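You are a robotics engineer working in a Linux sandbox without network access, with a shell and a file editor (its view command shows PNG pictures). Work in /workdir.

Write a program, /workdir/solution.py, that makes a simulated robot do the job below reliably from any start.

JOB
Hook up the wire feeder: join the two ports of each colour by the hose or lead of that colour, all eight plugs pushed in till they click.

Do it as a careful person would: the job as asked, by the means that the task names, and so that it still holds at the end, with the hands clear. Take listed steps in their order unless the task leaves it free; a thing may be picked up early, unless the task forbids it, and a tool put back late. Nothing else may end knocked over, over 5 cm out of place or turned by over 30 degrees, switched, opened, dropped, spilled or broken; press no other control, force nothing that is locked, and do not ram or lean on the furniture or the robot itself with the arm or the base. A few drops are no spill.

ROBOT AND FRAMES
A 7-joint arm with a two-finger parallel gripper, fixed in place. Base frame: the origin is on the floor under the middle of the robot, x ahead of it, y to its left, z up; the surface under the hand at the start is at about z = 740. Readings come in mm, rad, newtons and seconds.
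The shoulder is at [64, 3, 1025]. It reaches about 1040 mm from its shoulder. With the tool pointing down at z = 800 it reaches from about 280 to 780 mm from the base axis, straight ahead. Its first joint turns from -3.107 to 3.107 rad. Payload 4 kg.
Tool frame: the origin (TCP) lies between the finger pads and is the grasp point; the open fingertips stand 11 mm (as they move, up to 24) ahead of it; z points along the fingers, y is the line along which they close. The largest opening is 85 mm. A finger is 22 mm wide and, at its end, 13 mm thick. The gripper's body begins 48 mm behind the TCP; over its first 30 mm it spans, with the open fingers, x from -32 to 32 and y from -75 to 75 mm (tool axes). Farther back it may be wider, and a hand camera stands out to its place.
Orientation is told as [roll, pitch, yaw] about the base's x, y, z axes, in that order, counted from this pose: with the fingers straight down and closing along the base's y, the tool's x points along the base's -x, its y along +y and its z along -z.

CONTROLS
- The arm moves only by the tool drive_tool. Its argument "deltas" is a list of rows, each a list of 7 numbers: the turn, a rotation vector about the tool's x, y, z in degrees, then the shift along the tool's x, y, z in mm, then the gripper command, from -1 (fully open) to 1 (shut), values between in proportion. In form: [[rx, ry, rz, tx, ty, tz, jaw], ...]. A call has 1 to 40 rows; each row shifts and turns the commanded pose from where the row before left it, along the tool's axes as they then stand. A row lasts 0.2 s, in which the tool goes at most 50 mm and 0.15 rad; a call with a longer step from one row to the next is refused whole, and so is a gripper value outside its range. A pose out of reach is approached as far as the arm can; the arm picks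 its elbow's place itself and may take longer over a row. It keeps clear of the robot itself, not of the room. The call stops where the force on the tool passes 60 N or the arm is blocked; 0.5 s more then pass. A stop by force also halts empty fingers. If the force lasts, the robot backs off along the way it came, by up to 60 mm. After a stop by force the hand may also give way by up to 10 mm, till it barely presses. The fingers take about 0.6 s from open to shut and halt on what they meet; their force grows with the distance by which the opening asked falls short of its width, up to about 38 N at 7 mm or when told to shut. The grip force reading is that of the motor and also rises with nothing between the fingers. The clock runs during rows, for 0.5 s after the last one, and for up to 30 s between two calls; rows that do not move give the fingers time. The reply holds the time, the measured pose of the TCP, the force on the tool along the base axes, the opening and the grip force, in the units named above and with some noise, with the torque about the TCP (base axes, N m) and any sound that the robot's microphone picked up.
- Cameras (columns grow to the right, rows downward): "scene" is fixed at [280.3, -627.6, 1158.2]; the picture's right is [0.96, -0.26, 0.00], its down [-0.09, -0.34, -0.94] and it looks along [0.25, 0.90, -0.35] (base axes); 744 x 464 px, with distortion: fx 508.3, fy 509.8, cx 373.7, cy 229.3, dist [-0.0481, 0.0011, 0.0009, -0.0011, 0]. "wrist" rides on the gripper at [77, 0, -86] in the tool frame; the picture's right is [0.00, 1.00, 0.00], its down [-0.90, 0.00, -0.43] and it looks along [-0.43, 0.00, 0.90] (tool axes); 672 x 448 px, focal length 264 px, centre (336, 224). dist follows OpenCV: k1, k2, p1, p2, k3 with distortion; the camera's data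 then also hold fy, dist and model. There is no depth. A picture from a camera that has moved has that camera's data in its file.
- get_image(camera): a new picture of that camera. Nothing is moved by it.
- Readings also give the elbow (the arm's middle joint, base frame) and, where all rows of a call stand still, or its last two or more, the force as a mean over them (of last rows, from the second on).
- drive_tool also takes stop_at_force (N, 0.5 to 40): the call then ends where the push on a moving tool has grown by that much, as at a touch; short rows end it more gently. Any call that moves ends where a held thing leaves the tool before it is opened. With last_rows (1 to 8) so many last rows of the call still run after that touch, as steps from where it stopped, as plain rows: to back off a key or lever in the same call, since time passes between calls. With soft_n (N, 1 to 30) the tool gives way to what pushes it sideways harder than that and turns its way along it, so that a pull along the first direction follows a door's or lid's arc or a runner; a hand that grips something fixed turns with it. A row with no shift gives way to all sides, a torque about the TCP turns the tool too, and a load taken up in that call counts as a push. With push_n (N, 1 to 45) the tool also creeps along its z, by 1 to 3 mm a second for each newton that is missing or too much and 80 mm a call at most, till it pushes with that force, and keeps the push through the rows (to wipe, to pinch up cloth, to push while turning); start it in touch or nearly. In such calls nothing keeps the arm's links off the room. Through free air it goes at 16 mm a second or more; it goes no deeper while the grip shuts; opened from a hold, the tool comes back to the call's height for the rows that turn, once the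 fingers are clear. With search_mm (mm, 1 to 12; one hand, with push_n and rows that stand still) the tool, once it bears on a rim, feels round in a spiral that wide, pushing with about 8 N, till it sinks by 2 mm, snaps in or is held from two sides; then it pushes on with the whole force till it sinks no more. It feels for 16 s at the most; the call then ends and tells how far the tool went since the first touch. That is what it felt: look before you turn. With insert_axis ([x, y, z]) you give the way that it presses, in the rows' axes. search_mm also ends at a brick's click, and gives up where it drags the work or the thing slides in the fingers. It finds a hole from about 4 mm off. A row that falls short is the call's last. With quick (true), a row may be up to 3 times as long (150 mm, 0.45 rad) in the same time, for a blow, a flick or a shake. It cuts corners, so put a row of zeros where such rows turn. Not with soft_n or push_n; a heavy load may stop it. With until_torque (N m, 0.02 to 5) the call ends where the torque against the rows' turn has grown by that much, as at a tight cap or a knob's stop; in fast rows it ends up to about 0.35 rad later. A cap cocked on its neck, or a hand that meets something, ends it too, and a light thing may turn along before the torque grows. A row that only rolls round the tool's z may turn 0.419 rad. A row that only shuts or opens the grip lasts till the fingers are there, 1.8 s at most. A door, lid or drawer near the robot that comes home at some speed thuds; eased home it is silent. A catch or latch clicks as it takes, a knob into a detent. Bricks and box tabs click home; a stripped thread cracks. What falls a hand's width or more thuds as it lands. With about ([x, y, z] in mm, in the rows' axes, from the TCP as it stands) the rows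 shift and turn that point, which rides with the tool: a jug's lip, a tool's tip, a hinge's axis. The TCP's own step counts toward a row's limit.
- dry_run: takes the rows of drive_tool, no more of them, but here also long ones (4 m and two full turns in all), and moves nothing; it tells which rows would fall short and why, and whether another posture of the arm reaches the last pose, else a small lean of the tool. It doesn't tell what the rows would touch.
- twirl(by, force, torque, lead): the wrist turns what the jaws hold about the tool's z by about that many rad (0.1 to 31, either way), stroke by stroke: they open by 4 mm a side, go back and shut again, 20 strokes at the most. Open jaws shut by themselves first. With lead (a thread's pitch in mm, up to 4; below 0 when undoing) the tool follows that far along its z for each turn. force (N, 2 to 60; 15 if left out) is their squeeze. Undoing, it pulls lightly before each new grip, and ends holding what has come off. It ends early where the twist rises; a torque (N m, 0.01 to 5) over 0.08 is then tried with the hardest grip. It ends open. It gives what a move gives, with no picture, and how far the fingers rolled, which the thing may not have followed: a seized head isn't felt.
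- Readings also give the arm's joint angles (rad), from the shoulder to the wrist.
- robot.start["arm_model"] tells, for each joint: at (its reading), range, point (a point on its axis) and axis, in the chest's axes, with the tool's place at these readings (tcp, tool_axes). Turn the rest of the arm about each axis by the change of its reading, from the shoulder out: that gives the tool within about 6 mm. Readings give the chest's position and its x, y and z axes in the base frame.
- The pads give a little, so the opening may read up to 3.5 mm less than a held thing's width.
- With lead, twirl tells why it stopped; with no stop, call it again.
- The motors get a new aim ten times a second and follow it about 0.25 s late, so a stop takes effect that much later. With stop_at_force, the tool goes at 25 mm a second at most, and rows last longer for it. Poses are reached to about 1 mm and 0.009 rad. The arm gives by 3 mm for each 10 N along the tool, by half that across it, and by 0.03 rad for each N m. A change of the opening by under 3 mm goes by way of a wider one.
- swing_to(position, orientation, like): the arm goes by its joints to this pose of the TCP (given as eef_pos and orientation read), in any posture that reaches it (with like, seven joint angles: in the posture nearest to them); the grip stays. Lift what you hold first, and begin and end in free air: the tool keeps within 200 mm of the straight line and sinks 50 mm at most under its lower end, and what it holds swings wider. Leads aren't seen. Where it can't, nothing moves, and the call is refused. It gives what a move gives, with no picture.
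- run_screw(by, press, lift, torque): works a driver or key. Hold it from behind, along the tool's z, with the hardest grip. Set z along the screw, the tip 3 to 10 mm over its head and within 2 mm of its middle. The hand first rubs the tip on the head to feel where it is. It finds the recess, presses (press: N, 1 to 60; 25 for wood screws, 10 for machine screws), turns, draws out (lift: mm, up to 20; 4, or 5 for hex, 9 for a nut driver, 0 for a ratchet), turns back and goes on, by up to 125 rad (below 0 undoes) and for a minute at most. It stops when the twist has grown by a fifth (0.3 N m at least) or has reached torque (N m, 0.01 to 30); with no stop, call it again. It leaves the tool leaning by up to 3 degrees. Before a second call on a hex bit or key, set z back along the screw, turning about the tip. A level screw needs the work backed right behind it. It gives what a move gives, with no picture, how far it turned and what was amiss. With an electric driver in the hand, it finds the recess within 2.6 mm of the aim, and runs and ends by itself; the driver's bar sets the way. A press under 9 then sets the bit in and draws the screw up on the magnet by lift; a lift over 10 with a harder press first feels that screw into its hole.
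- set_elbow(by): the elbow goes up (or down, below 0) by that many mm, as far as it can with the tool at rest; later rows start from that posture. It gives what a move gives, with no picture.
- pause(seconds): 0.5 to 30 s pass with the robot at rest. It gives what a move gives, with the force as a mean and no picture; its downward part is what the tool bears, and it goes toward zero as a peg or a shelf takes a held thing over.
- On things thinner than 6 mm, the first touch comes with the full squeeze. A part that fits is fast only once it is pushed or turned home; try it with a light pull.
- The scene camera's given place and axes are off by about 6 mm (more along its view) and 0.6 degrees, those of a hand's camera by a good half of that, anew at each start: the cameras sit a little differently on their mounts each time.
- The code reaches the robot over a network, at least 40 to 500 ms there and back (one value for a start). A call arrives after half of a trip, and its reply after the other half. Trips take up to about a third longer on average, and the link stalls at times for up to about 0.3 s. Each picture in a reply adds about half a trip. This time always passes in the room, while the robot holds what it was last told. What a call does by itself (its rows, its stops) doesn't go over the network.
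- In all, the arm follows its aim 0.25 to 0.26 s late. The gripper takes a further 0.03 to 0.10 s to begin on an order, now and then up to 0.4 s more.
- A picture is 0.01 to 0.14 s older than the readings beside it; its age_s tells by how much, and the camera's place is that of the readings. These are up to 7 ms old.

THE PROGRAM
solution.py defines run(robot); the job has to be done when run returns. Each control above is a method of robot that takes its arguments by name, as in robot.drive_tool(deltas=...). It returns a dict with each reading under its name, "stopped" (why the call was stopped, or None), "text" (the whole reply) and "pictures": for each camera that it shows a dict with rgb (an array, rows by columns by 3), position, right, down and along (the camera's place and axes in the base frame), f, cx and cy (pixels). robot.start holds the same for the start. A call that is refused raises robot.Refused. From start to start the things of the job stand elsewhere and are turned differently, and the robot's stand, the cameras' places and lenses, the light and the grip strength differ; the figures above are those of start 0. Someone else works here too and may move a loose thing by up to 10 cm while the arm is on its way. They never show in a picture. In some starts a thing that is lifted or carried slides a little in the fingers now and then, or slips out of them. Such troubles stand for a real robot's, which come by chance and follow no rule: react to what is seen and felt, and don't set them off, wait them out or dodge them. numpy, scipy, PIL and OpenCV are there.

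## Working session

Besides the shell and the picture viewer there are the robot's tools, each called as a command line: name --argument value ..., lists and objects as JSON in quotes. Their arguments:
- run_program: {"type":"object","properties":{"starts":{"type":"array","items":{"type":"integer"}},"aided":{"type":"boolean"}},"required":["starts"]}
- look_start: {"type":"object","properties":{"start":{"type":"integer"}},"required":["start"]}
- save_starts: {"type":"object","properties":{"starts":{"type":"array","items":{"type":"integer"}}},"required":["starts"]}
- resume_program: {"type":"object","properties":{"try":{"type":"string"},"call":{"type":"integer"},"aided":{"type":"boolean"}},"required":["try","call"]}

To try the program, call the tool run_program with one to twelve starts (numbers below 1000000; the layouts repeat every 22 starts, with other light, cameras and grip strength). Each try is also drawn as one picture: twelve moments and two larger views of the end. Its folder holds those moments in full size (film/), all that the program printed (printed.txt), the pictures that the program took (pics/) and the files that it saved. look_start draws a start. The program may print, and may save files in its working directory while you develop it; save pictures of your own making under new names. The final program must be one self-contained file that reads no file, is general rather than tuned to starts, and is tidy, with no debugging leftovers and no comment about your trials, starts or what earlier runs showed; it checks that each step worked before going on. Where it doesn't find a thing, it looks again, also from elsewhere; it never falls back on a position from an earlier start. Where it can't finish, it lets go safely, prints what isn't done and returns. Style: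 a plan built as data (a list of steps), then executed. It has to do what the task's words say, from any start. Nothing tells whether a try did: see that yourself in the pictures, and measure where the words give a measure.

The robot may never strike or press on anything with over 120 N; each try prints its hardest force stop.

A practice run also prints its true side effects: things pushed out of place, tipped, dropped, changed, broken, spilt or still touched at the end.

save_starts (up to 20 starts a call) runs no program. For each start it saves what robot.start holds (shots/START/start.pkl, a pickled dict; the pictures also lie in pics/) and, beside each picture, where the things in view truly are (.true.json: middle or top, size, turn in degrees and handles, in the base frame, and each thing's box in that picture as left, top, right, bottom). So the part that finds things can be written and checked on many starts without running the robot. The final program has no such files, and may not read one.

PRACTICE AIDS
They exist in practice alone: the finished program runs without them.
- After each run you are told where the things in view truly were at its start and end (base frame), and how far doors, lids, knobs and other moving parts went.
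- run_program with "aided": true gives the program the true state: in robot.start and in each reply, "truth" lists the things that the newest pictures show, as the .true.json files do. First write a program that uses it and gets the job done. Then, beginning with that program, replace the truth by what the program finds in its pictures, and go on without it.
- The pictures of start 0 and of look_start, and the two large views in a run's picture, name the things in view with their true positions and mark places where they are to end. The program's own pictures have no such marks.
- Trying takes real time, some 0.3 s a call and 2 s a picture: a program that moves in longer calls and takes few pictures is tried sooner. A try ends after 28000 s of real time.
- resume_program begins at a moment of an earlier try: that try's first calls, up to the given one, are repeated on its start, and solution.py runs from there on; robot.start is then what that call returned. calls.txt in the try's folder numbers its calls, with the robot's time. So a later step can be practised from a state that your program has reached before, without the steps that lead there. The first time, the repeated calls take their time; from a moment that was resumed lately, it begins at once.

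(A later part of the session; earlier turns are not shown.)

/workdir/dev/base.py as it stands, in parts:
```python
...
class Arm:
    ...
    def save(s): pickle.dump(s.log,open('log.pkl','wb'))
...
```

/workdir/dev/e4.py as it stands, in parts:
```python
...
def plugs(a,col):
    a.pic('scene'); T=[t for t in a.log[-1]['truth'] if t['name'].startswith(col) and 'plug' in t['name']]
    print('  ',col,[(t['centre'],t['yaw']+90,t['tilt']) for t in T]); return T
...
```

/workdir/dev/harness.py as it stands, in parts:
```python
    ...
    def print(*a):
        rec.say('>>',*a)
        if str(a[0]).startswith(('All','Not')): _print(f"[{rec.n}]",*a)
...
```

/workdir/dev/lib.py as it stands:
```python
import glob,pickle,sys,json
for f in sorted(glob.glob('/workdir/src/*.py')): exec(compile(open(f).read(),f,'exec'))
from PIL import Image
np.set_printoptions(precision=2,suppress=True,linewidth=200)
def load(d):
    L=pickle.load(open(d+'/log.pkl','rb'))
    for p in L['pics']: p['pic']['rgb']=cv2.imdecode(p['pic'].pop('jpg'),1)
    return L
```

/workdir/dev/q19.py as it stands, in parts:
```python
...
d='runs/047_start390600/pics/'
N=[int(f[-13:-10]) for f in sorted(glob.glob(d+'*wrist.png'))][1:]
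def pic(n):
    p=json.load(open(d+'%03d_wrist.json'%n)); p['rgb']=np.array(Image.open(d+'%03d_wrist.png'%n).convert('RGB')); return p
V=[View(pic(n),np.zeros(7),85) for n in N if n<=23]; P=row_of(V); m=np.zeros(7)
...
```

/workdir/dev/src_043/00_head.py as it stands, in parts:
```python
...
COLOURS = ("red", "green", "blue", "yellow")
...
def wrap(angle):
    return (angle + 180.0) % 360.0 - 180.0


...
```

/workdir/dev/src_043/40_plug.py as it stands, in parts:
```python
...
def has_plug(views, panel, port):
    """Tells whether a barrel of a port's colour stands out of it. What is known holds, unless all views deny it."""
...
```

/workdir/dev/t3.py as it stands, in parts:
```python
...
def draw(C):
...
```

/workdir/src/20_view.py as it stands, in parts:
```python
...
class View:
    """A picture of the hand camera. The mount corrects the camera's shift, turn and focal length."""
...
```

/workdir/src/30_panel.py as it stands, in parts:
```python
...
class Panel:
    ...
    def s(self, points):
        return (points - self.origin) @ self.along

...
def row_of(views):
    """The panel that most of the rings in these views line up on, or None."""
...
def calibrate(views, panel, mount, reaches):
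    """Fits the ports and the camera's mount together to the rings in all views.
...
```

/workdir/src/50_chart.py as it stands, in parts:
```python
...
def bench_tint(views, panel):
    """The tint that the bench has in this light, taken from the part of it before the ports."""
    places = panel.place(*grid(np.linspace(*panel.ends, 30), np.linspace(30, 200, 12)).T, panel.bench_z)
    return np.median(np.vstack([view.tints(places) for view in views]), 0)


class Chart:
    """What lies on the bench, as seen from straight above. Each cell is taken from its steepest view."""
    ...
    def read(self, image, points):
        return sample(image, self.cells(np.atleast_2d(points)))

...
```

View /workdir/v/m.png

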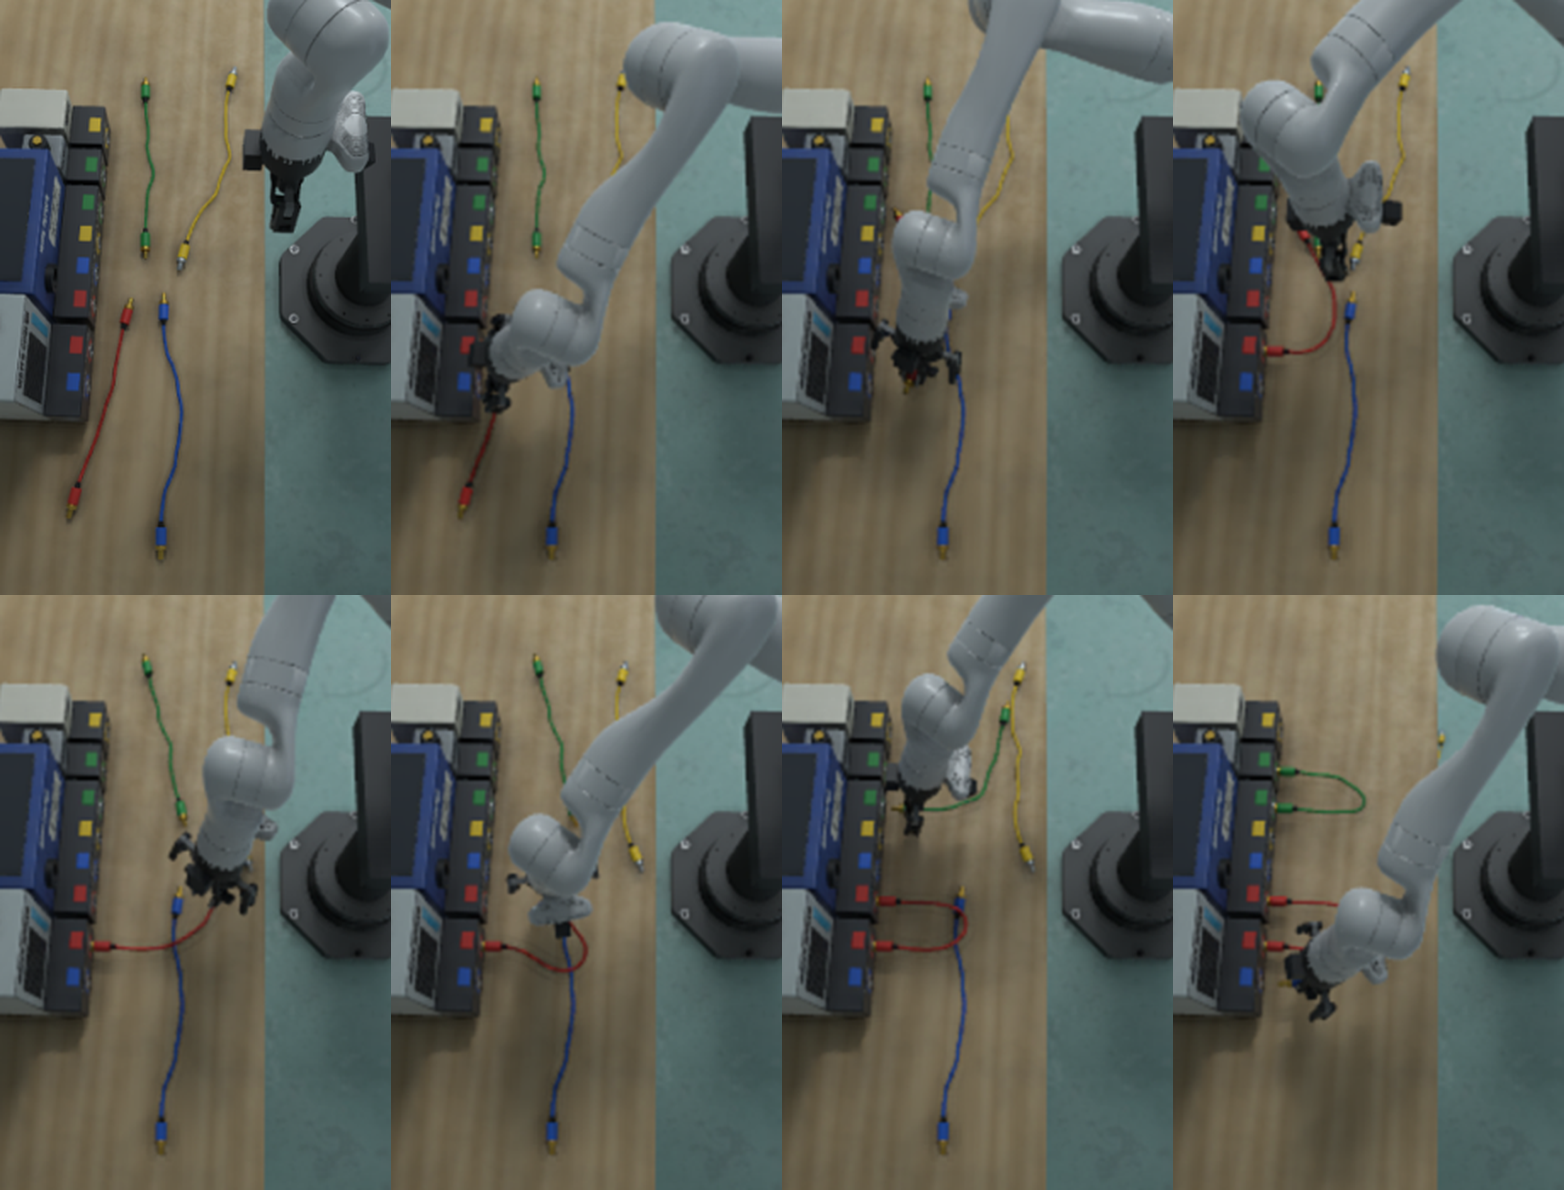

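```bash
cd /workdir && cat dev/t3.py | head -40; awk '$2>225 && $2<410' runs/048_start775386/calls.txt | awk '{printf "%s:%s:%s ", $1,$2,substr($4,1,3)} END{print ""}'; python3 - <<'E'
import json,glob
for f in sorted(glob.glob('runs/048_start775386/pics/*wrist.json')):
    n=int(f[-14:-11]); p=json.load(open(f))
    if 150<n<330 and p['position'][2]>1020: print(n,[round(x) for x in p['position']],end='; ')
E
```

```text
exec(open('dev/lib.py').read())
import time
def draw(C):
    im=np.zeros(C.inland.shape+(3,),np.uint8); im[C.inland>0]=(90,80,60)
    for c,rgb in zip(COLOURS,[(255,60,60),(60,220,60),(80,120,255),(255,240,0)]):
        im[C.layers[c]]=rgb
        for p in C.plugs[c]:
            a,b=C.cells(np.array([p.at,p.at+34*heading(p.yaw)])).round().astype(int); cv2.line(im,tuple(a.tolist()),tuple(b.tolist()),(255,255,255),1)
        for p in C.spots(c):
            a=C.cells(p.at).round().astype(int); cv2.circle(im,tuple(a.tolist()),1,(255,0,255),-1)
    return im[::-1]
def truth_plugs(T):
    r=[]
    for t in T or []:
        if 'plug' in t['name']:
            p=Plug(t['name'].split()[0],np.array(t['centre'],float),t['yaw']+90,t['tilt']-90); r.append(p.changed(np.array([-4.5,0,0,0,0])))
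    return r
def err(p,T):
    T=[t for t in T if t.colour==p.colour]
    if not T: return None
    t=min(T,key=lambda t:distance(t.at,p.at)); return np.r_[(p.at-t.at)@t.axes,wrap(p.yaw-t.yaw),p.pitch-t.pitch]
if __name__=='__main__':
  ims=[]
  for d in ['runs/010_start6','runs/010_start21']:
    L=load(d); V=[View(p['pic'],np.zeros(7),p['reading']['opening']) for p in L['pics']]
    P,m,e=calibrate(V[:8],row_of([r for v in V[:8] for r in find_rings(v)]))
    for v in V: v.remount(m)
    t=time.time(); C=Chart(P,V[8:]); print(time.time()-t); ims.append(draw(C))
    T=[q for p in L['pics'] for q in truth_plugs(p['truth'])]
    for c in COLOURS:
        for p in C.plugs[c]:
            vs=[v for v in V[1:8] if v.clear(v.project(p.at+30*grid([-1,1],[-1,1],[0]))).all() and distance(v.at,p.at)<230]
            f=fit_plug(vs,p,np.array([5,5,3,10,8])) if vs else None
            print(c,err(p,T),len(vs),f and (err(f[0],T),round(f[1],2)))
  Image.fromarray(np.vstack(ims)).save('v/m.png')
113:229.3:dri 114:237.6:dri 115:237.6:get 116:239.2:dri 117:240.2:dri 118:243.5:dri 119:247.0:dri 120:248.0:dri 121:250.6:dri 122:252.2:dri 123:254.0:dri 124:254.1:get 125:256.2:dri 126:256.3:get 127:258.3:dri 128:258.4:get 129:260.6:dri 130:260.7:get 131:266.5:dri 132:266.6:get 133:268.2:dri 134:268.3:get 135:269.6:dri 136:270.6:dri 137:271.5:dri 138:273.3:dri 139:275.8:dri 140:276.8:dri 141:285.4:dri 142:288.2:dri 143:288.3:get 144:292.1:dri 145:293.1:dri 146:294.1:dri 147:295.1:dri 148:298.2:dri 149:301.7:dri 150:302.7:dri 151:305.3:dri 152:306.9:dri 153:309.2:dri 154:309.3:get 155:311.2:dri 156:311.3:get 157:313.2:dri 158:313.3:get 159:315.3:dri 160:315.4:get 161:321.1:dri 162:321.2:get 163:322.8:dri 164:322.9:get 165:324.2:dri 166:325.2:dri 167:326.2:dri 168:327.2:dri 169:329.0:dri 170:330.7:dri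 171:331.7:dri 172:340.3:dri 173:348.7:dri 174:348.8:get 175:352.9:dri 176:356.0:dri 177:359.6:dri 178:360.6:dri 179:362.9:dri 180:364.6:dri 181:366.5:dri 182:366.6:get 183:368.7:dri 184:368.8:get 185:370.9:dri 186:370.9:get 187:373.0:dri 188:373.1:get 189:378.3:dri 190:378.4:get 191:380.1:dri 192:380.1:get 193:381.6:dri 194:382.5:dri 195:383.5:dri 196:384.5:dri 197:386.3:dri 198:388.9:dri 199:389.8:dri 200:398.4:dri 201:407.1:dri 202:409.8:dri 203:409.9:get 
151 [453, 238, 1062]; 154 [452, 50, 1060]; 156 [454, -143, 1058]; 183 [453, -140, 1060]; 185 [451, 49, 1063]; 187 [453, 240, 1058]; 189 [452, 429, 1059]; 214 [453, -144, 1058]; 216 [454, 49, 1063]; 218 [456, 240, 1058]; 220 [454, 429, 1059]; 245 [452, 429, 1061]; 248 [452, 239, 1062]; 250 [453, 50, 1059]; 252 [454, -140, 1060]; 268 [452, 428, 1060]; 270 [453, 240, 1061]; 272 [453, 50, 1061]; 275 [452, -143, 1059]; 298 [453, 431, 1058]; 300 [454, 240, 1061]; 302 [454, 49, 1060]; 304 [452, -142, 1062]; 307 [484, -322, 1040]; 309 [386, -49, 1043]; 311 [382, 328, 1040]; 313 [453, 407, 1089]; 315 [453, 429, 1062]; 317 [454, 239, 1061]; 319 [454, 49, 1062]; 321 [453, -144, 1060]; 323 [484, -322, 1042]; 325 [383, -52, 1037]; 327 [383, 330, 1042]; 
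```

```bash
cd /workdir && cat > dev/q20.py <<'E'
import sys
exec(open('dev/t3.py').read().split("if __name__")[0])
d='runs/'+sys.argv[1]+'/pics/'
N=[int(f[-13:-10]) for f in sorted(glob.glob(d+'*wrist.png'))][1:]
def pic(n):
    p=json.load(open(d+'%03d_wrist.json'%n)); p['rgb']=np.array(Image.open(d+'%03d_wrist.png'%n).convert('RGB')); return p
V=[View(pic(n),np.zeros(7),85) for n in N if n<=23 and pic(n)['position'][2]<1020 or n<8]; P=row_of(V); m=np.zeros(7)
for re in ((9.,5.),(7.,4.,2.5)): P,m,mis=calibrate(V,row_of(V) or P,m,re)
P.bench_tint=bench_tint(V,P)
hi=[n for n in N if n>10 and json.load(open(d+'%03d_wrist.json'%n))['position'][2]>1025]
groups=[];
for n in hi:
    if groups and N.index(n)==N.index(groups[-1][-1])+1 and len(groups[-1])<4: groups[-1].append(n)
    else: groups.append([n])
print(groups)
sd=lambda a:(round(float(P.s(a))),round(float(P.d(a))))
ims=[]
for i in map(int,sys.argv[2:]):
    g=groups[i]; C=Chart(P,[View(pic(n),m,85) for n in g])
    print(i,g,{c:[(sd(p.at),round(float(C.read(C.inland,p.at)[0]))) for p in C.plugs[c]] for c in COLOURS},{c:round(float(C.inland[C.layers[c]].min())) for c in COLOURS if C.layers[c].any()})
    im=np.ascontiguousarray(draw(C)[40:290,100:860]); cv2.putText(im,'%d %s'%(i,g),(5,15),0,0.5,(255,255,255),1); ims.append(im)
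if ims:
    if len(ims)%2: ims.append(ims[0]*0)
    Image.fromarray(np.vstack([np.hstack(ims[i:i+2]) for i in range(0,len(ims),2)])).save('v/m.png')
E
python3 dev/q20.py 048_start775386 0 1 2 3 4 5 6 7
```

```text
[[26, 28, 31, 33], [67, 70, 72, 74], [95, 97, 99, 102], [118, 121, 123, 125], [149, 151, 154, 156], [183, 185, 187, 189], [214, 216, 218, 220], [245, 248, 250, 252], [268, 270, 272, 275], [298, 300, 302, 304], [307, 309, 311, 313], [315, 317, 319, 321], [323, 325, 327, 330], [332, 334, 336, 338], [340, 342, 344, 346], [348, 350, 352, 355], [357, 359, 361, 363], [365, 367, 369, 371], [373, 375, 377, 380], [382, 384, 386, 388], [390, 392, 394, 396], [408, 410, 412, 414], [416, 418, 420, 422], [424, 426, 428, 430], [432, 434, 437, 439], [441, 443, 445, 447], [449, 451, 453, 455], [457, 459, 461, 463], [465, 468, 470, 472], [474, 476, 478, 480], [482, 484, 486, 488], [490, 492, 494, 496], [499, 501, 503, 505], [516, 518, 520, 522], [524, 526, 528, 530], [533, 535, 537, 539], [541, 543, 545, 547], [549, 551, 553, 555], [557, 559, 561, 563], [565, 567, 570, 572], [574, 576, 578, 580], [582, 584, 586, 588], [590, 592, 594, 596], [598, 600, 602, 604], [607, 609, 611, 613]]
0 [26, 28, 31, 33] {'red': [((99, 53), 131), ((407, -13), 60)], 'green': [((-361, 64), 141), ((-49, 80), 158)], 'blue': [((461, 131), 148), ((89, 120), 179)], 'yellow': [((-391, 232), 65), ((-29, 152), 147)]} {'red': 46, 'green': 134, 'blue': 132, 'yellow': 56}
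1 [67, 70, 72, 74] {'red': [((-61, 51), 130)], 'green': [((-360, 64), 144), ((-48, 80), 159)], 'blue': [((462, 131), 144), ((85, 142), 157)], 'yellow': [((-392, 232), 65), ((-29, 151), 148)]} {'red': 84, 'green': 136, 'blue': 128, 'yellow': 56}
2 [95, 97, 99, 102] {'red': [((-2, 236), 63)], 'green': [((-405, 63), 144), ((-102, 142), 157)], 'blue': [((462, 131), 142), ((85, 143), 156)], 'yellow': [((-391, 232), 65), ((-17, 262), 37)]} {'red': 51, 'green': 134, 'blue': 127, 'yellow': 26}
3 [118, 121, 123, 125] {'red': [((-32, 221), 78)], 'green': [((-407, 66), 144), ((-103, 145), 154)], 'blue': [((462, 132), 140), ((85, 143), 156)], 'yellow': [((-391, 232), 65), ((-16, 261), 38)]} {'red': 66, 'green': 132, 'blue': 125, 'yellow': 26}
4 [149, 151, 154, 156] {'red': [], 'green': [((-405, 64), 138), ((-103, 145), 154)], 'blue': [((462, 132), 144), ((85, 143), 156)], 'yellow': [((-391, 232), 66), ((-17, 260), 39)]} {'red': 82, 'green': 129, 'blue': 129, 'yellow': 26}
5 [183, 185, 187, 189] {'red': [], 'green': [((-287, 210), 89)], 'blue': [((462, 131), 144), ((85, 143), 156)], 'yellow': [((-16, 261), 38), ((-392, 245), 53)]} {'red': 82, 'green': 78, 'blue': 128, 'yellow': 26}
6 [214, 216, 218, 220] {'red': [], 'green': [], 'blue': [((461, 132), 144), ((85, 143), 156)], 'yellow': [((-392, 245), 53), ((-16, 260), 39)]} {'red': 82, 'green': 82, 'blue': 128, 'yellow': 26}
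7 [245, 248, 250, 252] {'red': [], 'green': [], 'blue': [], 'yellow': []} {'red': 87, 'green': 86, 'blue': 2}
```

View /workdir/v/m.png

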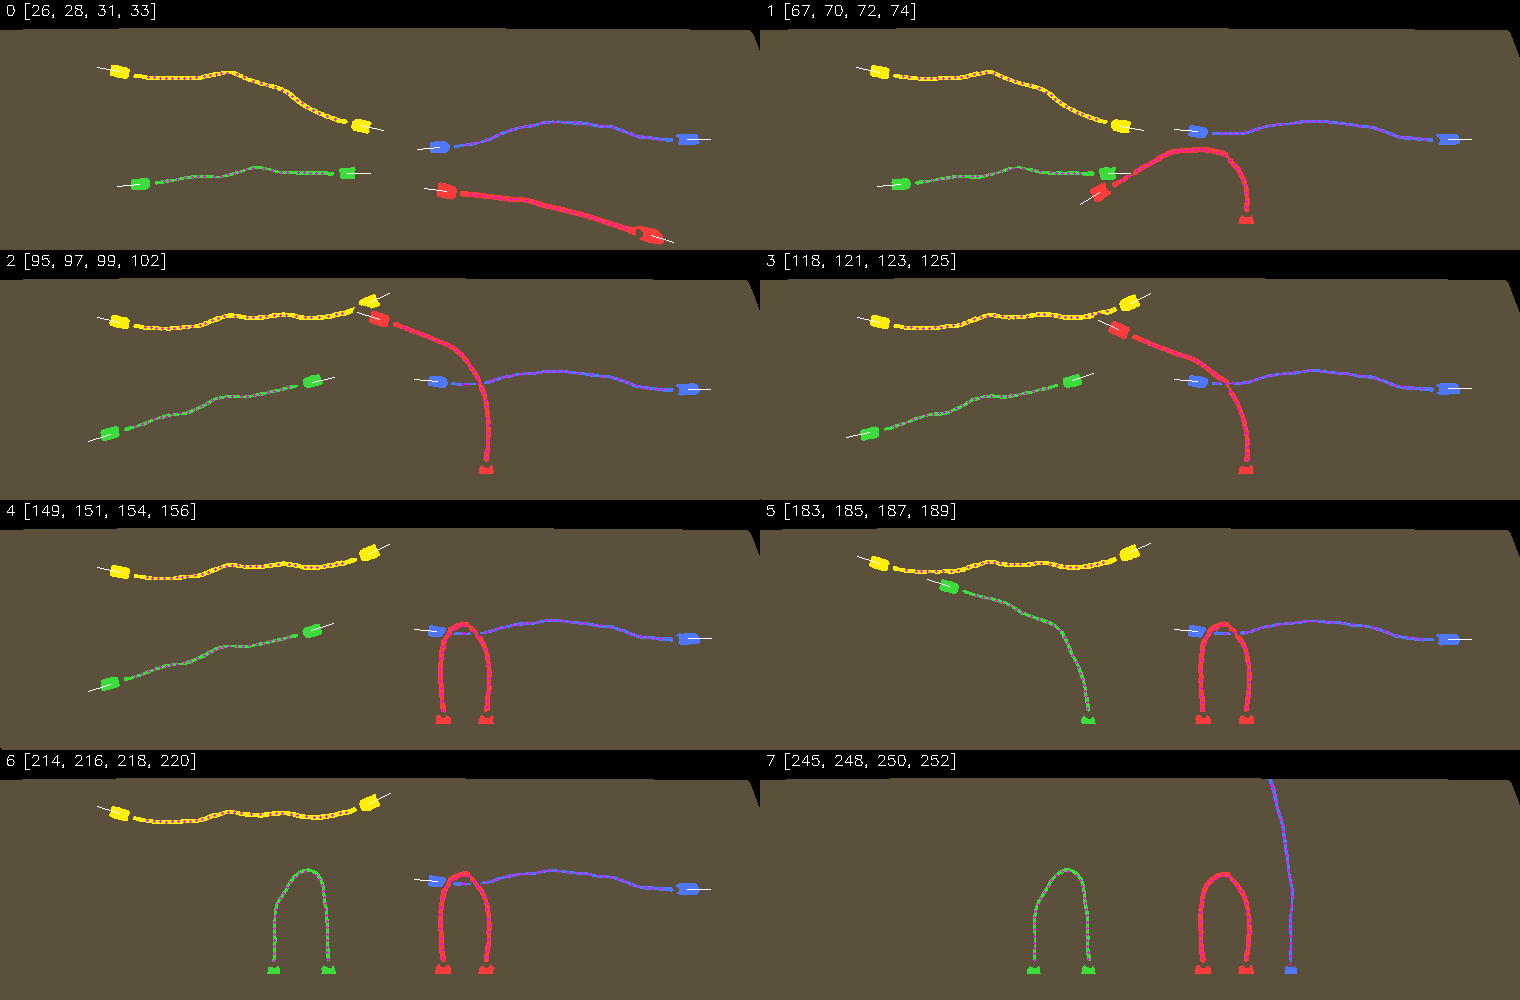

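```bash
cd /workdir && ls runs/048_start775386/pics | grep png | awk -F_ '$1>=220 && $1<=246' | tr '\n' ' '; python3 - <<'E'
from PIL import Image
import glob
fs=[f for f in sorted(glob.glob('runs/048_start775386/pics/*.png')) if 220<int(f.split('/')[-1][:3])<246]
ims=[Image.open(f).convert('RGB').resize((504,336)) for f in fs][:9]
m=Image.new('RGB',(3*504,336*((len(ims)+2)//3)))
for i,im in enumerate(ims): m.paste(im,((i%3)*504,(i//3)*336))
m.save('v/m.png')
E
```

```text
220_wrist.png 222_wrist.png 225_wrist.png 237_wrist.png 245_wrist.png 
```

View /workdir/v/m.png

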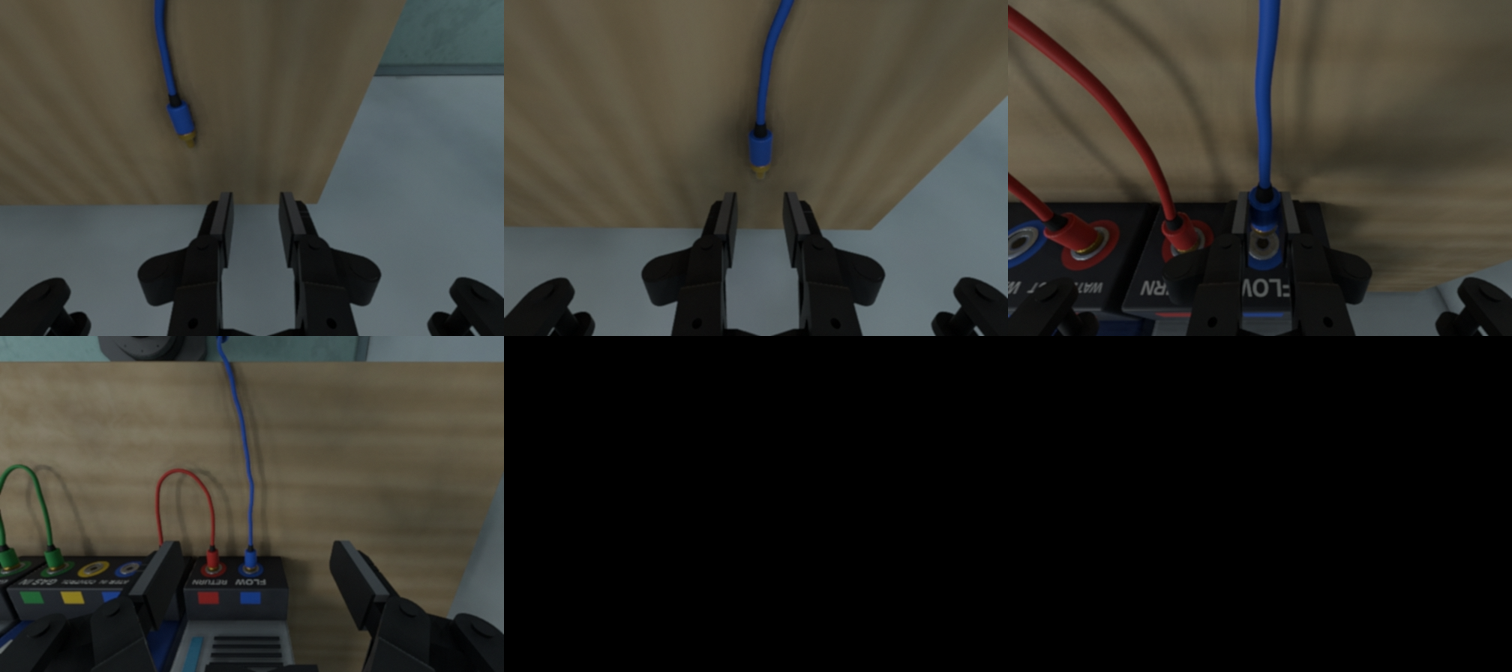

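```bash
cd /workdir && nproc && free -g | head -2 && df -h . | tail -1 && for r in $(ls runs | cut -d_ -f1 | sort -u | tail -16); do echo -n "$r:$(ls -d runs/${r}_* | wc -l)($(ls runs/${r}_*/pics 2>/dev/null| wc -l)) "; done; echo; cat dev/lib.py | head -30; cat build.sh; cat src/30_panel.py
```

```text
2
               total        used        free      shared  buff/cache   available
Mem:               3           0           3           0           0           3
/dev/vda        252G   17G   65G  21% /
033:6(1021) 034:6(695) 035:12(2507) 036:12(2359) 037:12(6699) 038:12(3801) 039:12(4465) 040:12(2149) 041:12(2093) 042:2(11) 043:10(1877) 044:1(170) 045:1(122) 046:12(2045) 047:12(2165) 048:10(2127) 
import glob,pickle,sys,json
for f in sorted(glob.glob('/workdir/src/*.py')): exec(compile(open(f).read(),f,'exec'))
from PIL import Image
np.set_printoptions(precision=2,suppress=True,linewidth=200)
def load(d):
    L=pickle.load(open(d+'/log.pkl','rb'))
    for p in L['pics']: p['pic']['rgb']=cv2.imdecode(p['pic'].pop('jpg'),1)
    return L
#!/bin/bash
cd /workdir
if [ "$1" = final ]; then cat src/*.py > solution.py; else cat src/*.py dev/rec.py dev/harness.py $1 > solution.py; fi
python3 -c "import ast;ast.parse(open('solution.py').read())"; date
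# --------------------------------------------------------------------------------- the panel

class Port:
    def __init__(self, colour, at):
        self.colour, self.at, self.taken, self.clicked = colour, at, False, False


class Panel:
    """The face that holds the ports. Its yaw is the way a plug goes in."""

    def __init__(self, yaw, ports):
        self.yaw, self.inward, self.along = yaw, heading(yaw), heading(yaw + 90)
        self.ports = sorted(ports, key=lambda port: port.at @ self.along)
        self.origin = at_height(np.mean([port.at for port in ports], 0), 0.0)
        self.bench_z, self.bench_tint = self.ports[0].at[2] - PORT_HEIGHT, None
        self.ends = (self.s(self.ports[0].at) - 40.0, self.s(self.ports[-1].at) + 40.0)

    def place(self, s, d, z):
        s, d, z = (np.asarray(value, float)[..., None] for value in (s, d, z))
        return self.origin + s * self.along - d * self.inward + z * UP

    def s(self, points):
        return (points - self.origin) @ self.along

    def d(self, points):
        return (self.origin - points) @ self.inward

    def clearance(self, pose, width):
        """How far the hand stays from the port blocks, the machines behind them and the seated plugs."""
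        points = pose.at + hand_points(width) @ pose.axes.T
        s, d, height = self.s(points), self.d(points), points[:, 2] - self.bench_z
        beside = np.maximum(self.ends[0] - s, s - self.ends[1])
        gaps = [np.max([beside, d, height - BLOCK_HEIGHT], 0), np.max([beside, d + 20, height - 270], 0)]
        for port in self.ports:
            radius, length = (10.0, SEATED_D + BOOT_END) if port.taken else (13.0, 3.0)
            gaps.append(np.maximum(np.hypot(s - self.s(port.at), height - PORT_HEIGHT) - radius, d - length))
        return float(np.min(gaps))

    def hose_gap(self, at):
        """How far a place is, seen from above, from where the hoses of the seated plugs run clear of the bench."""
        return min((np.hypot(self.s(at) - self.s(port.at), max(0.0, self.d(at) - 140))
                    for port in self.ports if port.taken), default=np.inf)

    def ports_of(self, colour, taken=(False, True)):
        return [port for port in self.ports if port.colour == colour and port.taken in taken]

    def ports_within(self, colour):
        """The ports between the two of a colour."""
        first, last = (self.ports.index(port) for port in self.ports_of(colour))
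        return self.ports[first + 1:last]


def find_rings(view):
    """The ports that a view shows: coloured rings of the right size on a dark ground."""
    rings = []
    for colour, mask in view.masks.items():
        for outline in cv2.findContours(mask.astype(np.uint8), cv2.RETR_EXTERNAL, cv2.CHAIN_APPROX_NONE)[0]:
            hull = cv2.convexHull(outline)
            if len(hull) < 7:
                continue
            centre, sizes, angle = cv2.fitEllipse(hull)
            if not 0 < min(sizes) <= max(sizes) < 300:
                continue
            at = view.cast(centre, (BENCH_Z + PORT_HEIGHT) * UP, UP)
            depth = (at - view.at) @ view.axes[:, 2]
            if not 0.8 < max(sizes) * depth / view.focal / (2 * RING_RADIUS) < 1.35:
                continue
            turns = np.linspace(0, 2 * np.pi, 32, endpoint=False)
            spokes = np.column_stack([np.cos(turns), np.sin(turns)]) * sizes / 2
            spokes = spokes @ np.array([heading(angle)[:2], heading(angle + 90)[:2]])
            inside, rim = (sample(mask, centre + spokes * share) for share in (0.45, 0.85))
            ground = np.percentile(sample(view.value, centre + spokes * 1.25), 70)
            if (inside.mean() < 0.25 and rim.mean() > 0.55
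                    and ground < 0.7 * np.median(sample(view.value, centre + spokes * 0.85))):
                rings.append(Port(colour, at))
    return rings


def row_of(views):
    """The panel that most of the rings in these views line up on, or None."""
    groups = []
    for ring in (ring for view in views for ring in find_rings(view)):
        for group in groups:
            if group[0].colour == ring.colour and np.linalg.norm(group[0].at - ring.at) < 25:
                group.append(ring)
                break
        else:
            groups.append([ring])
    ports = [Port(group[0].colour, np.median([ring.at for ring in group], 0)) for group in groups]
    lines = [[port for port in ports if abs((port.at - a.at) @ np.cross(unit(b.at - a.at), UP)) < 12]
             for a, b in itertools.combinations(ports, 2) if np.linalg.norm(b.at - a.at) > 100]
    ports = max(lines, key=len, default=[])
    if len(ports) < 4:
        return None
    points = np.array([port.at for port in ports])
    inward = np.cross(np.linalg.svd(points - points.mean(0))[2][0], UP)
    return Panel(yaw_of(inward * np.sign(inward @ points.mean(0))), ports)


def ring_edges(view, panel, port, reach):
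    """Pixels on the outer edge of a port's ring; none unless nearly all of it is in view."""
    turns = np.linspace(0, 2 * np.pi, 40, endpoint=False)
    spokes = np.outer(np.cos(turns), panel.along) + np.outer(np.sin(turns), UP)
    pixels = view.project(port.at + RING_RADIUS * spokes)
    tangents = np.roll(pixels, -1, 0) - np.roll(pixels, 1, 0)
    outward = tangents[:, ::-1] * [1, -1] / np.linalg.norm(tangents, axis=1)[:, None]
    outward *= np.sign(np.sum(outward * (pixels - pixels.mean(0))))
    edges, falls = find_edges(view.contrast(port.colour), pixels, outward, reach)
    good = (falls > max(8.0, 0.4 * np.median(falls))) & view.clear(edges)
    return edges[good] if good.mean() > 0.8 else edges[:0]


def calibrate(views, panel, mount, reaches):
    """Fits the ports and the camera's mount together to the rings in all views.

    Gives the panel, the mount and the remaining misfit in pixels.
    """
    for reach in reaches:
        edges = [[(view, ring_edges(view, panel, port, reach)) for view in views] for port in panel.ports]
        edges = [[(view, pixels) for view, pixels in sightings if len(pixels)] for sightings in edges]
        ports = [port for port, sightings in zip(panel.ports, edges) if sightings]
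        if len(ports) < 4:
            raise Trouble("too few ports are in sight")
        panel = Panel(panel.yaw, ports)
        seen = [(view, index, pixels) for index, sightings in enumerate(filter(None, edges))
                for view, pixels in sightings]

        def unpack(values):
            yaw, origin = panel.yaw + values[7], panel.origin + values[8] * panel.inward
            return Panel(yaw, [Port(port.colour, origin + s * heading(yaw + 90) + values[9] * UP)
                               for port, s in zip(panel.ports, values[12:])])

        def misfit(values):
            fitted = unpack(values)
            for view in views:
                view.remount(values[:7])
            parts = [values[:7] / [4, 4, 4, 0.4, 0.4, 0.4, 1.0], values[11:12]]
            for view, index, pixels in seen:
                centre = fitted.ports[index].at
                spokes = view.cast(pixels, centre, fitted.inward) - centre
                lengths = np.linalg.norm(spokes, axis=1)
                gaps = np.linalg.norm(pixels - view.project(centre + spokes * (values[10] / lengths)[:, None]), axis=1)
                parts.append(gaps * np.sign(lengths - values[10]) - values[11])
            return np.concatenate(parts)

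        start = [*mount, 0, 0, panel.ports[0].at[2], RING_RADIUS, 0, *(panel.s(port.at) for port in panel.ports)]
        fit = least_squares(misfit, start, loss="soft_l1", f_scale=0.4, x_scale="jac", max_nfev=30)
        misfit(fit.x)
        panel, mount = unpack(fit.x), fit.x[:7]
    return panel, mount, float(np.median(np.abs(fit.fun)))
```

```bash
cd /workdir && cat > dev/q21.py <<'E'
import sys,os
os.environ['OMP_NUM_THREADS']='1'; os.environ['OPENBLAS_NUM_THREADS']='1'
exec(open('dev/t3.py').read().split("if __name__")[0])
def one(run):
    d='runs/'+run+'/pics/'
    N=[int(f[-13:-10]) for f in sorted(glob.glob(d+'*wrist.png'))][1:]
    J={n:json.load(open(d+'%03d_wrist.json'%n)) for n in N}
    def pic(n):
        p=dict(J[n]); p['rgb']=np.array(Image.open(d+'%03d_wrist.png'%n).convert('RGB')); return p
    hi=[n for n in N if n>12 and J[n]['position'][2]>1045]
    V=[View(pic(n),np.zeros(7),85) for n in N if n<hi[0]]; P=row_of(V); m=np.zeros(7)
    for re in ((9.,5.),(7.,4.,2.5)): P,m,mis=calibrate(V,row_of(V) or P,m,re)
    P.bench_tint=bench_tint(V,P)
    groups=[]
    for n in hi:
        if groups and N.index(n)==N.index(groups[-1][-1])+1 and len(groups[-1])<4: groups[-1].append(n)
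        else: groups.append([n])
    out=[]
    for g in [g for g in groups if len(g)==4][:16]:
        vs=[View(pic(n),m,85) for n in g]
        for port in P.ports: port.taken=has_plug(vs,P,port)
        C=Chart(P,vs)
        out.append(dict(g=g,taken=[p.taken for p in P.ports],im=cv2.imencode('.png',draw(C))[1],
          plugs={c:[(float(P.s(p.at)),float(P.d(p.at)),float(wrap(p.yaw-P.yaw))) for p in C.plugs[c]] for c in COLOURS},
          inland={c:float(C.inland[C.layers[c]].min()) if C.layers[c].any() else None for c in COLOURS}))
    return dict(run=run,ports=[(p.colour,float(P.s(p.at))) for p in P.ports],yaw=P.yaw,charts=out)
os.makedirs('dev/hist',exist_ok=True)
for run in sys.argv[1:]:
    if os.path.exists('dev/hist/'+run+'.pkl'): continue
    try: pickle.dump(one(run),open('dev/hist/'+run+'.pkl','wb'))
    except Exception as e: print(run,repr(e))
E
time (ls runs | grep -E '^0(40|41|43|46|47|48)_start' | xargs -P2 -n8 python3 dev/q21.py); ls dev/hist | wc -l
```

```text
Still running in the background as job /tmp/bash_jobs.1000/3a4a51d319f9 (pid 11212).
```

```bash
cd /workdir && cat /tmp/bash_jobs.1000/3a4a51d319f9/stdout; cat > dev/q22.py <<'E'
import pickle,glob,numpy as np
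COL=("red","green","blue","yellow")
first=[];rows=[]
for f in sorted(glob.glob('dev/hist/*.pkl')):
    H=pickle.load(open(f,'rb')); ch=H['charts']; start=int(H['run'].split('start')[1])
    seat=lambda k,c:sum(t for t,(cc,_) in zip(ch[k]['taken'],H['ports']) if cc==c)
    first.append(min(v for v in ch[0]['inland'].values() if v is not None))
    for c in COL:
        seq=[(k,ch[k]['inland'][c]) for k in range(len(ch)) if seat(k,c)==0]
        vals=[-1 if v is None else round(v) for _,v in seq]
        if vals and min(vals)<45: print(H['run'][:3],start,'L%d'%(start%22),c,vals[:12])
print(np.sort(np.round(first)))
E
python3 dev/q22.py
```

```text
68
040 401 L5 blue [40, 40, 42, 40, 40, 40, 39, 36]
040 401 L5 yellow [54, 56, 42, 40, 42, 40]
040 405 L9 yellow [74, 74, 74, 72, 72, 74, 72, 74, 33, 33]
040 407 L11 red [29, 92, 87]
040 407 L11 blue [34, 34, 34, 24, 24, 24, 10, 9, 9]
040 407 L11 yellow [94, 94, 94, 94, 69, 69, 30, 88]
040 410 L14 yellow [99, 99, 102, 94, 99, 2, 22]
040 413 L17 green [111, 110, 111, 111, 2]
040 413 L17 yellow [86, 87, 88, 84, 85, 86, 88, 2, 3]
040 415 L19 red [148, 2, 86]
040 415 L19 green [88, 90, 90, 90, 88, 88, 88, 2, 60]
040 415 L19 blue [9, 9, 9, 9]
040 415 L19 yellow [153, 151, 151, 152, 150, 149, 124, 151, 153, 151, 152, 2]
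040 416 L20 red [94, 94, 100, 2, 88]
040 417 L21 red [44]
041 184869 L3 yellow [110, 110, 111, 110, 111, 110, 2, 84, 88]
041 232307 L9 red [141, 152, 111, 2, 2, 2, 2, 2, 30, 93]
041 264722 L18 yellow [56, 56, 56, 56, 56, 12, 12, 12, 12, 11]
041 405164 L12 yellow [125, 126, 128, 128, 126, 126, 126, 126, 128, 128, 128, 2]
041 4757 L5 blue [40, 40, 40, 40, 39, 39, 39, 40, 36]
041 590676 L20 red [96, 78, 98, 4]
041 643550 L6 green [48, 42]
041 643550 L6 yellow [40, 48, 60, 110, 105, 108]
041 9857 L1 blue [21, 21, 20, 21, 20, 18, 20]
043 264129 L19 red [146, 2, 86]
043 264129 L19 blue [10, 10, 9, 9]
043 264129 L19 yellow [147, 147, 148, 149, 152, 147, 149, 148, 149, 148, 2, 76]
043 288964 L16 blue [34, 34, 34, 34, 34]
043 288964 L16 yellow [16, 18, 16, 16, 18, 18, 16, 16, 16, 16, 16, 16]
043 297448 L8 blue [32, 32, 32, 33, 33, 34, 33, 34, 26]
043 304174 L2 red [100, 2, 2, 86, 82, 86]
043 419312 L14 yellow [104, 104, 102, 104, 102, 2, 18]
043 779647 L11 red [22, 86]
043 779647 L11 blue [34, 36, 36, 36, 34, 36, 34, 39]
046 143471 L9 yellow [74, 74, 74, 74, 74, 75, 74, 2, 34]
046 531864 L14 yellow [98, 98, 98, 98, 98, 2, 45]
046 616195 L19 blue [10, 10, 10]
046 616195 L19 yellow [149, 152, 150, 149, 152, 149, 150, 150, 150, 149, 152, 2]
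046 95772 L6 yellow [44, 60, 92, 96, 96, 98]
046 96075 L1 blue [21, 21, 21, 21, 26, 26, 26]
047 115706 L8 blue [30, 32, 32, 32, 32, 32, 32, 32]
047 162886 L20 red [94, 2, 2, 2, 80]
047 162886 L20 green [126, 9]
047 219499 L5 blue [42, 40, 40, 32, 32, 33, 30, 24]
047 219499 L5 yellow [54, 51, 38, 38, 36, 36]
047 257609 L11 red [23, 82, 80]
047 257609 L11 blue [34, 33, 34, 36, 36, 34, 14, 14, 14]
047 257609 L11 yellow [94, 93, 94, 94, 70, 70, 33, 81]
047 390600 L12 yellow [126, 126, 126, 124, 126, 124, 124, 126, 29, 22, 26, 24]
047 41132 L14 yellow [99, 94, 98, 94, 100, 2, 39]
047 45713 L19 red [147, 2, 88]
047 45713 L19 blue [9, 9, 9, 9]
047 45713 L19 yellow [150, 149, 152, 151, 150, 153, 151, 152, 154, 2, 66]
048 234030 L16 blue [34, 35, 34, 34, 34]
048 234030 L16 yellow [18, 18, 18, 18, 18, 18, 18, 18]
048 712053 L1 blue [21, 20, 20, 21, 21, 21, 21]
048 775386 L18 blue [132, 128, 127, 125, 129, 128, 128, 2, 82]
048 775386 L18 yellow [56, 56, 26, 26, 26, 26, 26, -1, -1, -1, -1, -1]
048 910806 L6 yellow [40, 52, 122, 128, 123, 126]
[  9.   9.  10.  10.  16.  18.  21.  21.  21.  22.  23.  29.  30.  32.
  40.  40.  40.  40.  42.  44.  44.  46.  48.  48.  50.  51.  51.  52.
  52.  52.  52.  52.  52.  53.  54.  54.  54.  56.  64.  64.  66.  70.
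  70.  70.  70.  71.  72.  75.  82.  86.  86.  86.  87.  87.  88.  88.
  90.  90.  90.  90.  92.  92.  92.  92.  98.  99.  99. 102.]
```

```bash
cd /workdir && cat > dev/q23.py <<'E'
import pickle,sys,cv2,numpy as np
from PIL import Image
rows=[]
for a in sys.argv[1:]:
    run,idx=a.split(':'); H=pickle.load(open('dev/hist/'+run.replace('_','_start')+'.pkl','rb')); ims=[]
    for i in map(int,idx.split(',')):
        if i>=len(H['charts']): ims.append(np.zeros((150,400,3),np.uint8)); continue
        c=H['charts'][i]; im=cv2.imdecode(c['im'],1)[30:310,110:860]; im=cv2.resize(im,(400,150),interpolation=cv2.INTER_AREA)
        cv2.putText(im,'%s #%d %s'%(run,i,''.join('x' if t else '.' for t in c['taken'])),(3,10),0,0.35,(255,255,255),1); ims.append(im)
    while len(ims)%4: ims.append(np.zeros((150,400,3),np.uint8))
    rows+=[np.hstack(ims[i:i+4]) for i in range(0,len(ims),4)]
Image.fromarray(np.vstack(rows)).save('v/m.png')
E
python3 dev/q23.py 041_264722:0,3,4,5,6,7,8,9 047_257609:0,3,4,5,6,7,8,9 046_143471:5,6,7,8 047_41132:3,4,5,6 047_390600:6,7,8,9 041_184869:4,5,6,7
```

```text
(no output)
```

View /workdir/v/m.png

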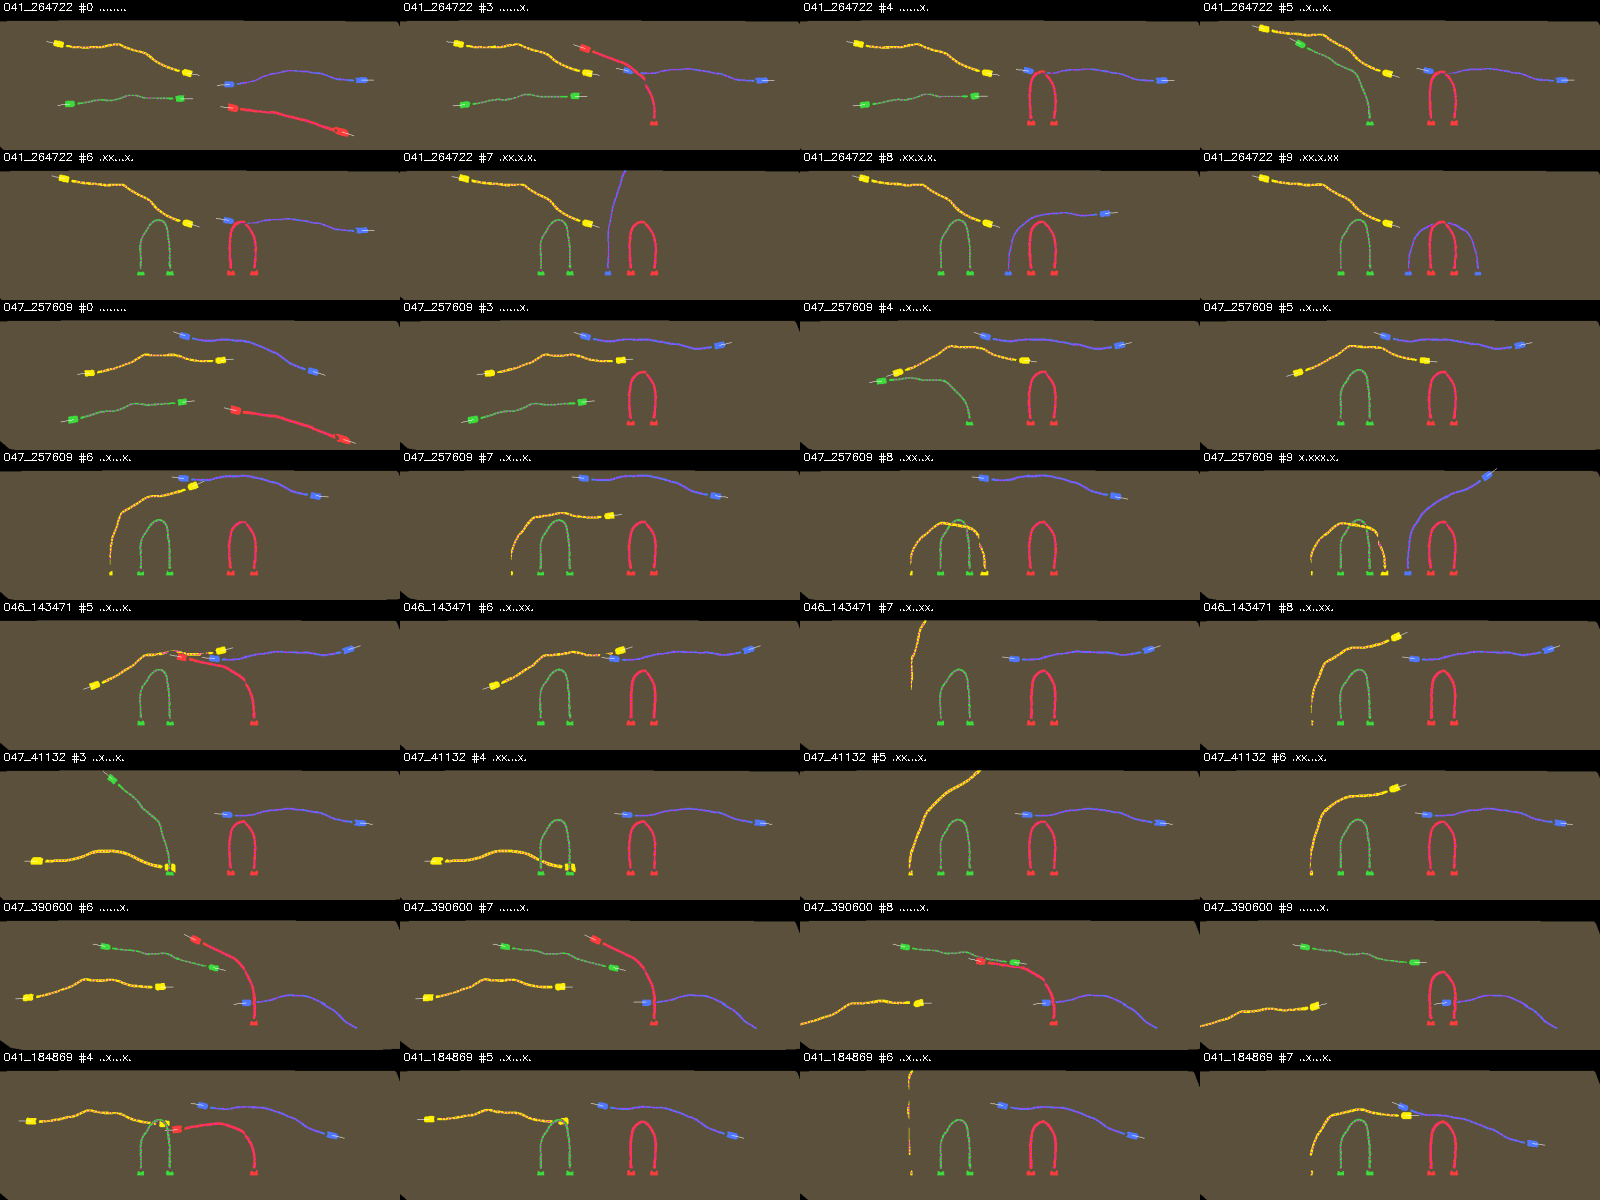

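```bash
cd /workdir && ls dev/hist | grep -E '265085|638310|336741'; cat runs/04*_start265085/printed.txt | uniq -c; cat runs/04*_start638310/printed.txt | uniq -c; python3 dev/q23.py $(ls dev/hist | grep 265085 | sed 's/_start/_/;s/.pkl//'):0,1,2,3,4,5,6,7,8,9,10,11,12,13,14,15 $(ls dev/hist | grep 638310 | sed 's/_start/_/;s/.pkl//'):0,1,2,3,4,5,6,7,8,9,10,11,12,13,14,15
```

```text
047_start336741.pkl
048_start265085.pkl
048_start638310.pkl
      6 connect: there is no place to take hold of the yellow lead
      1 connect: something is under the fingers beside the blue plug
      1 All eight plugs are in.
      1 connect: the red lead does not come to lie where its plug can be gripped
      1 All eight plugs are in.
```

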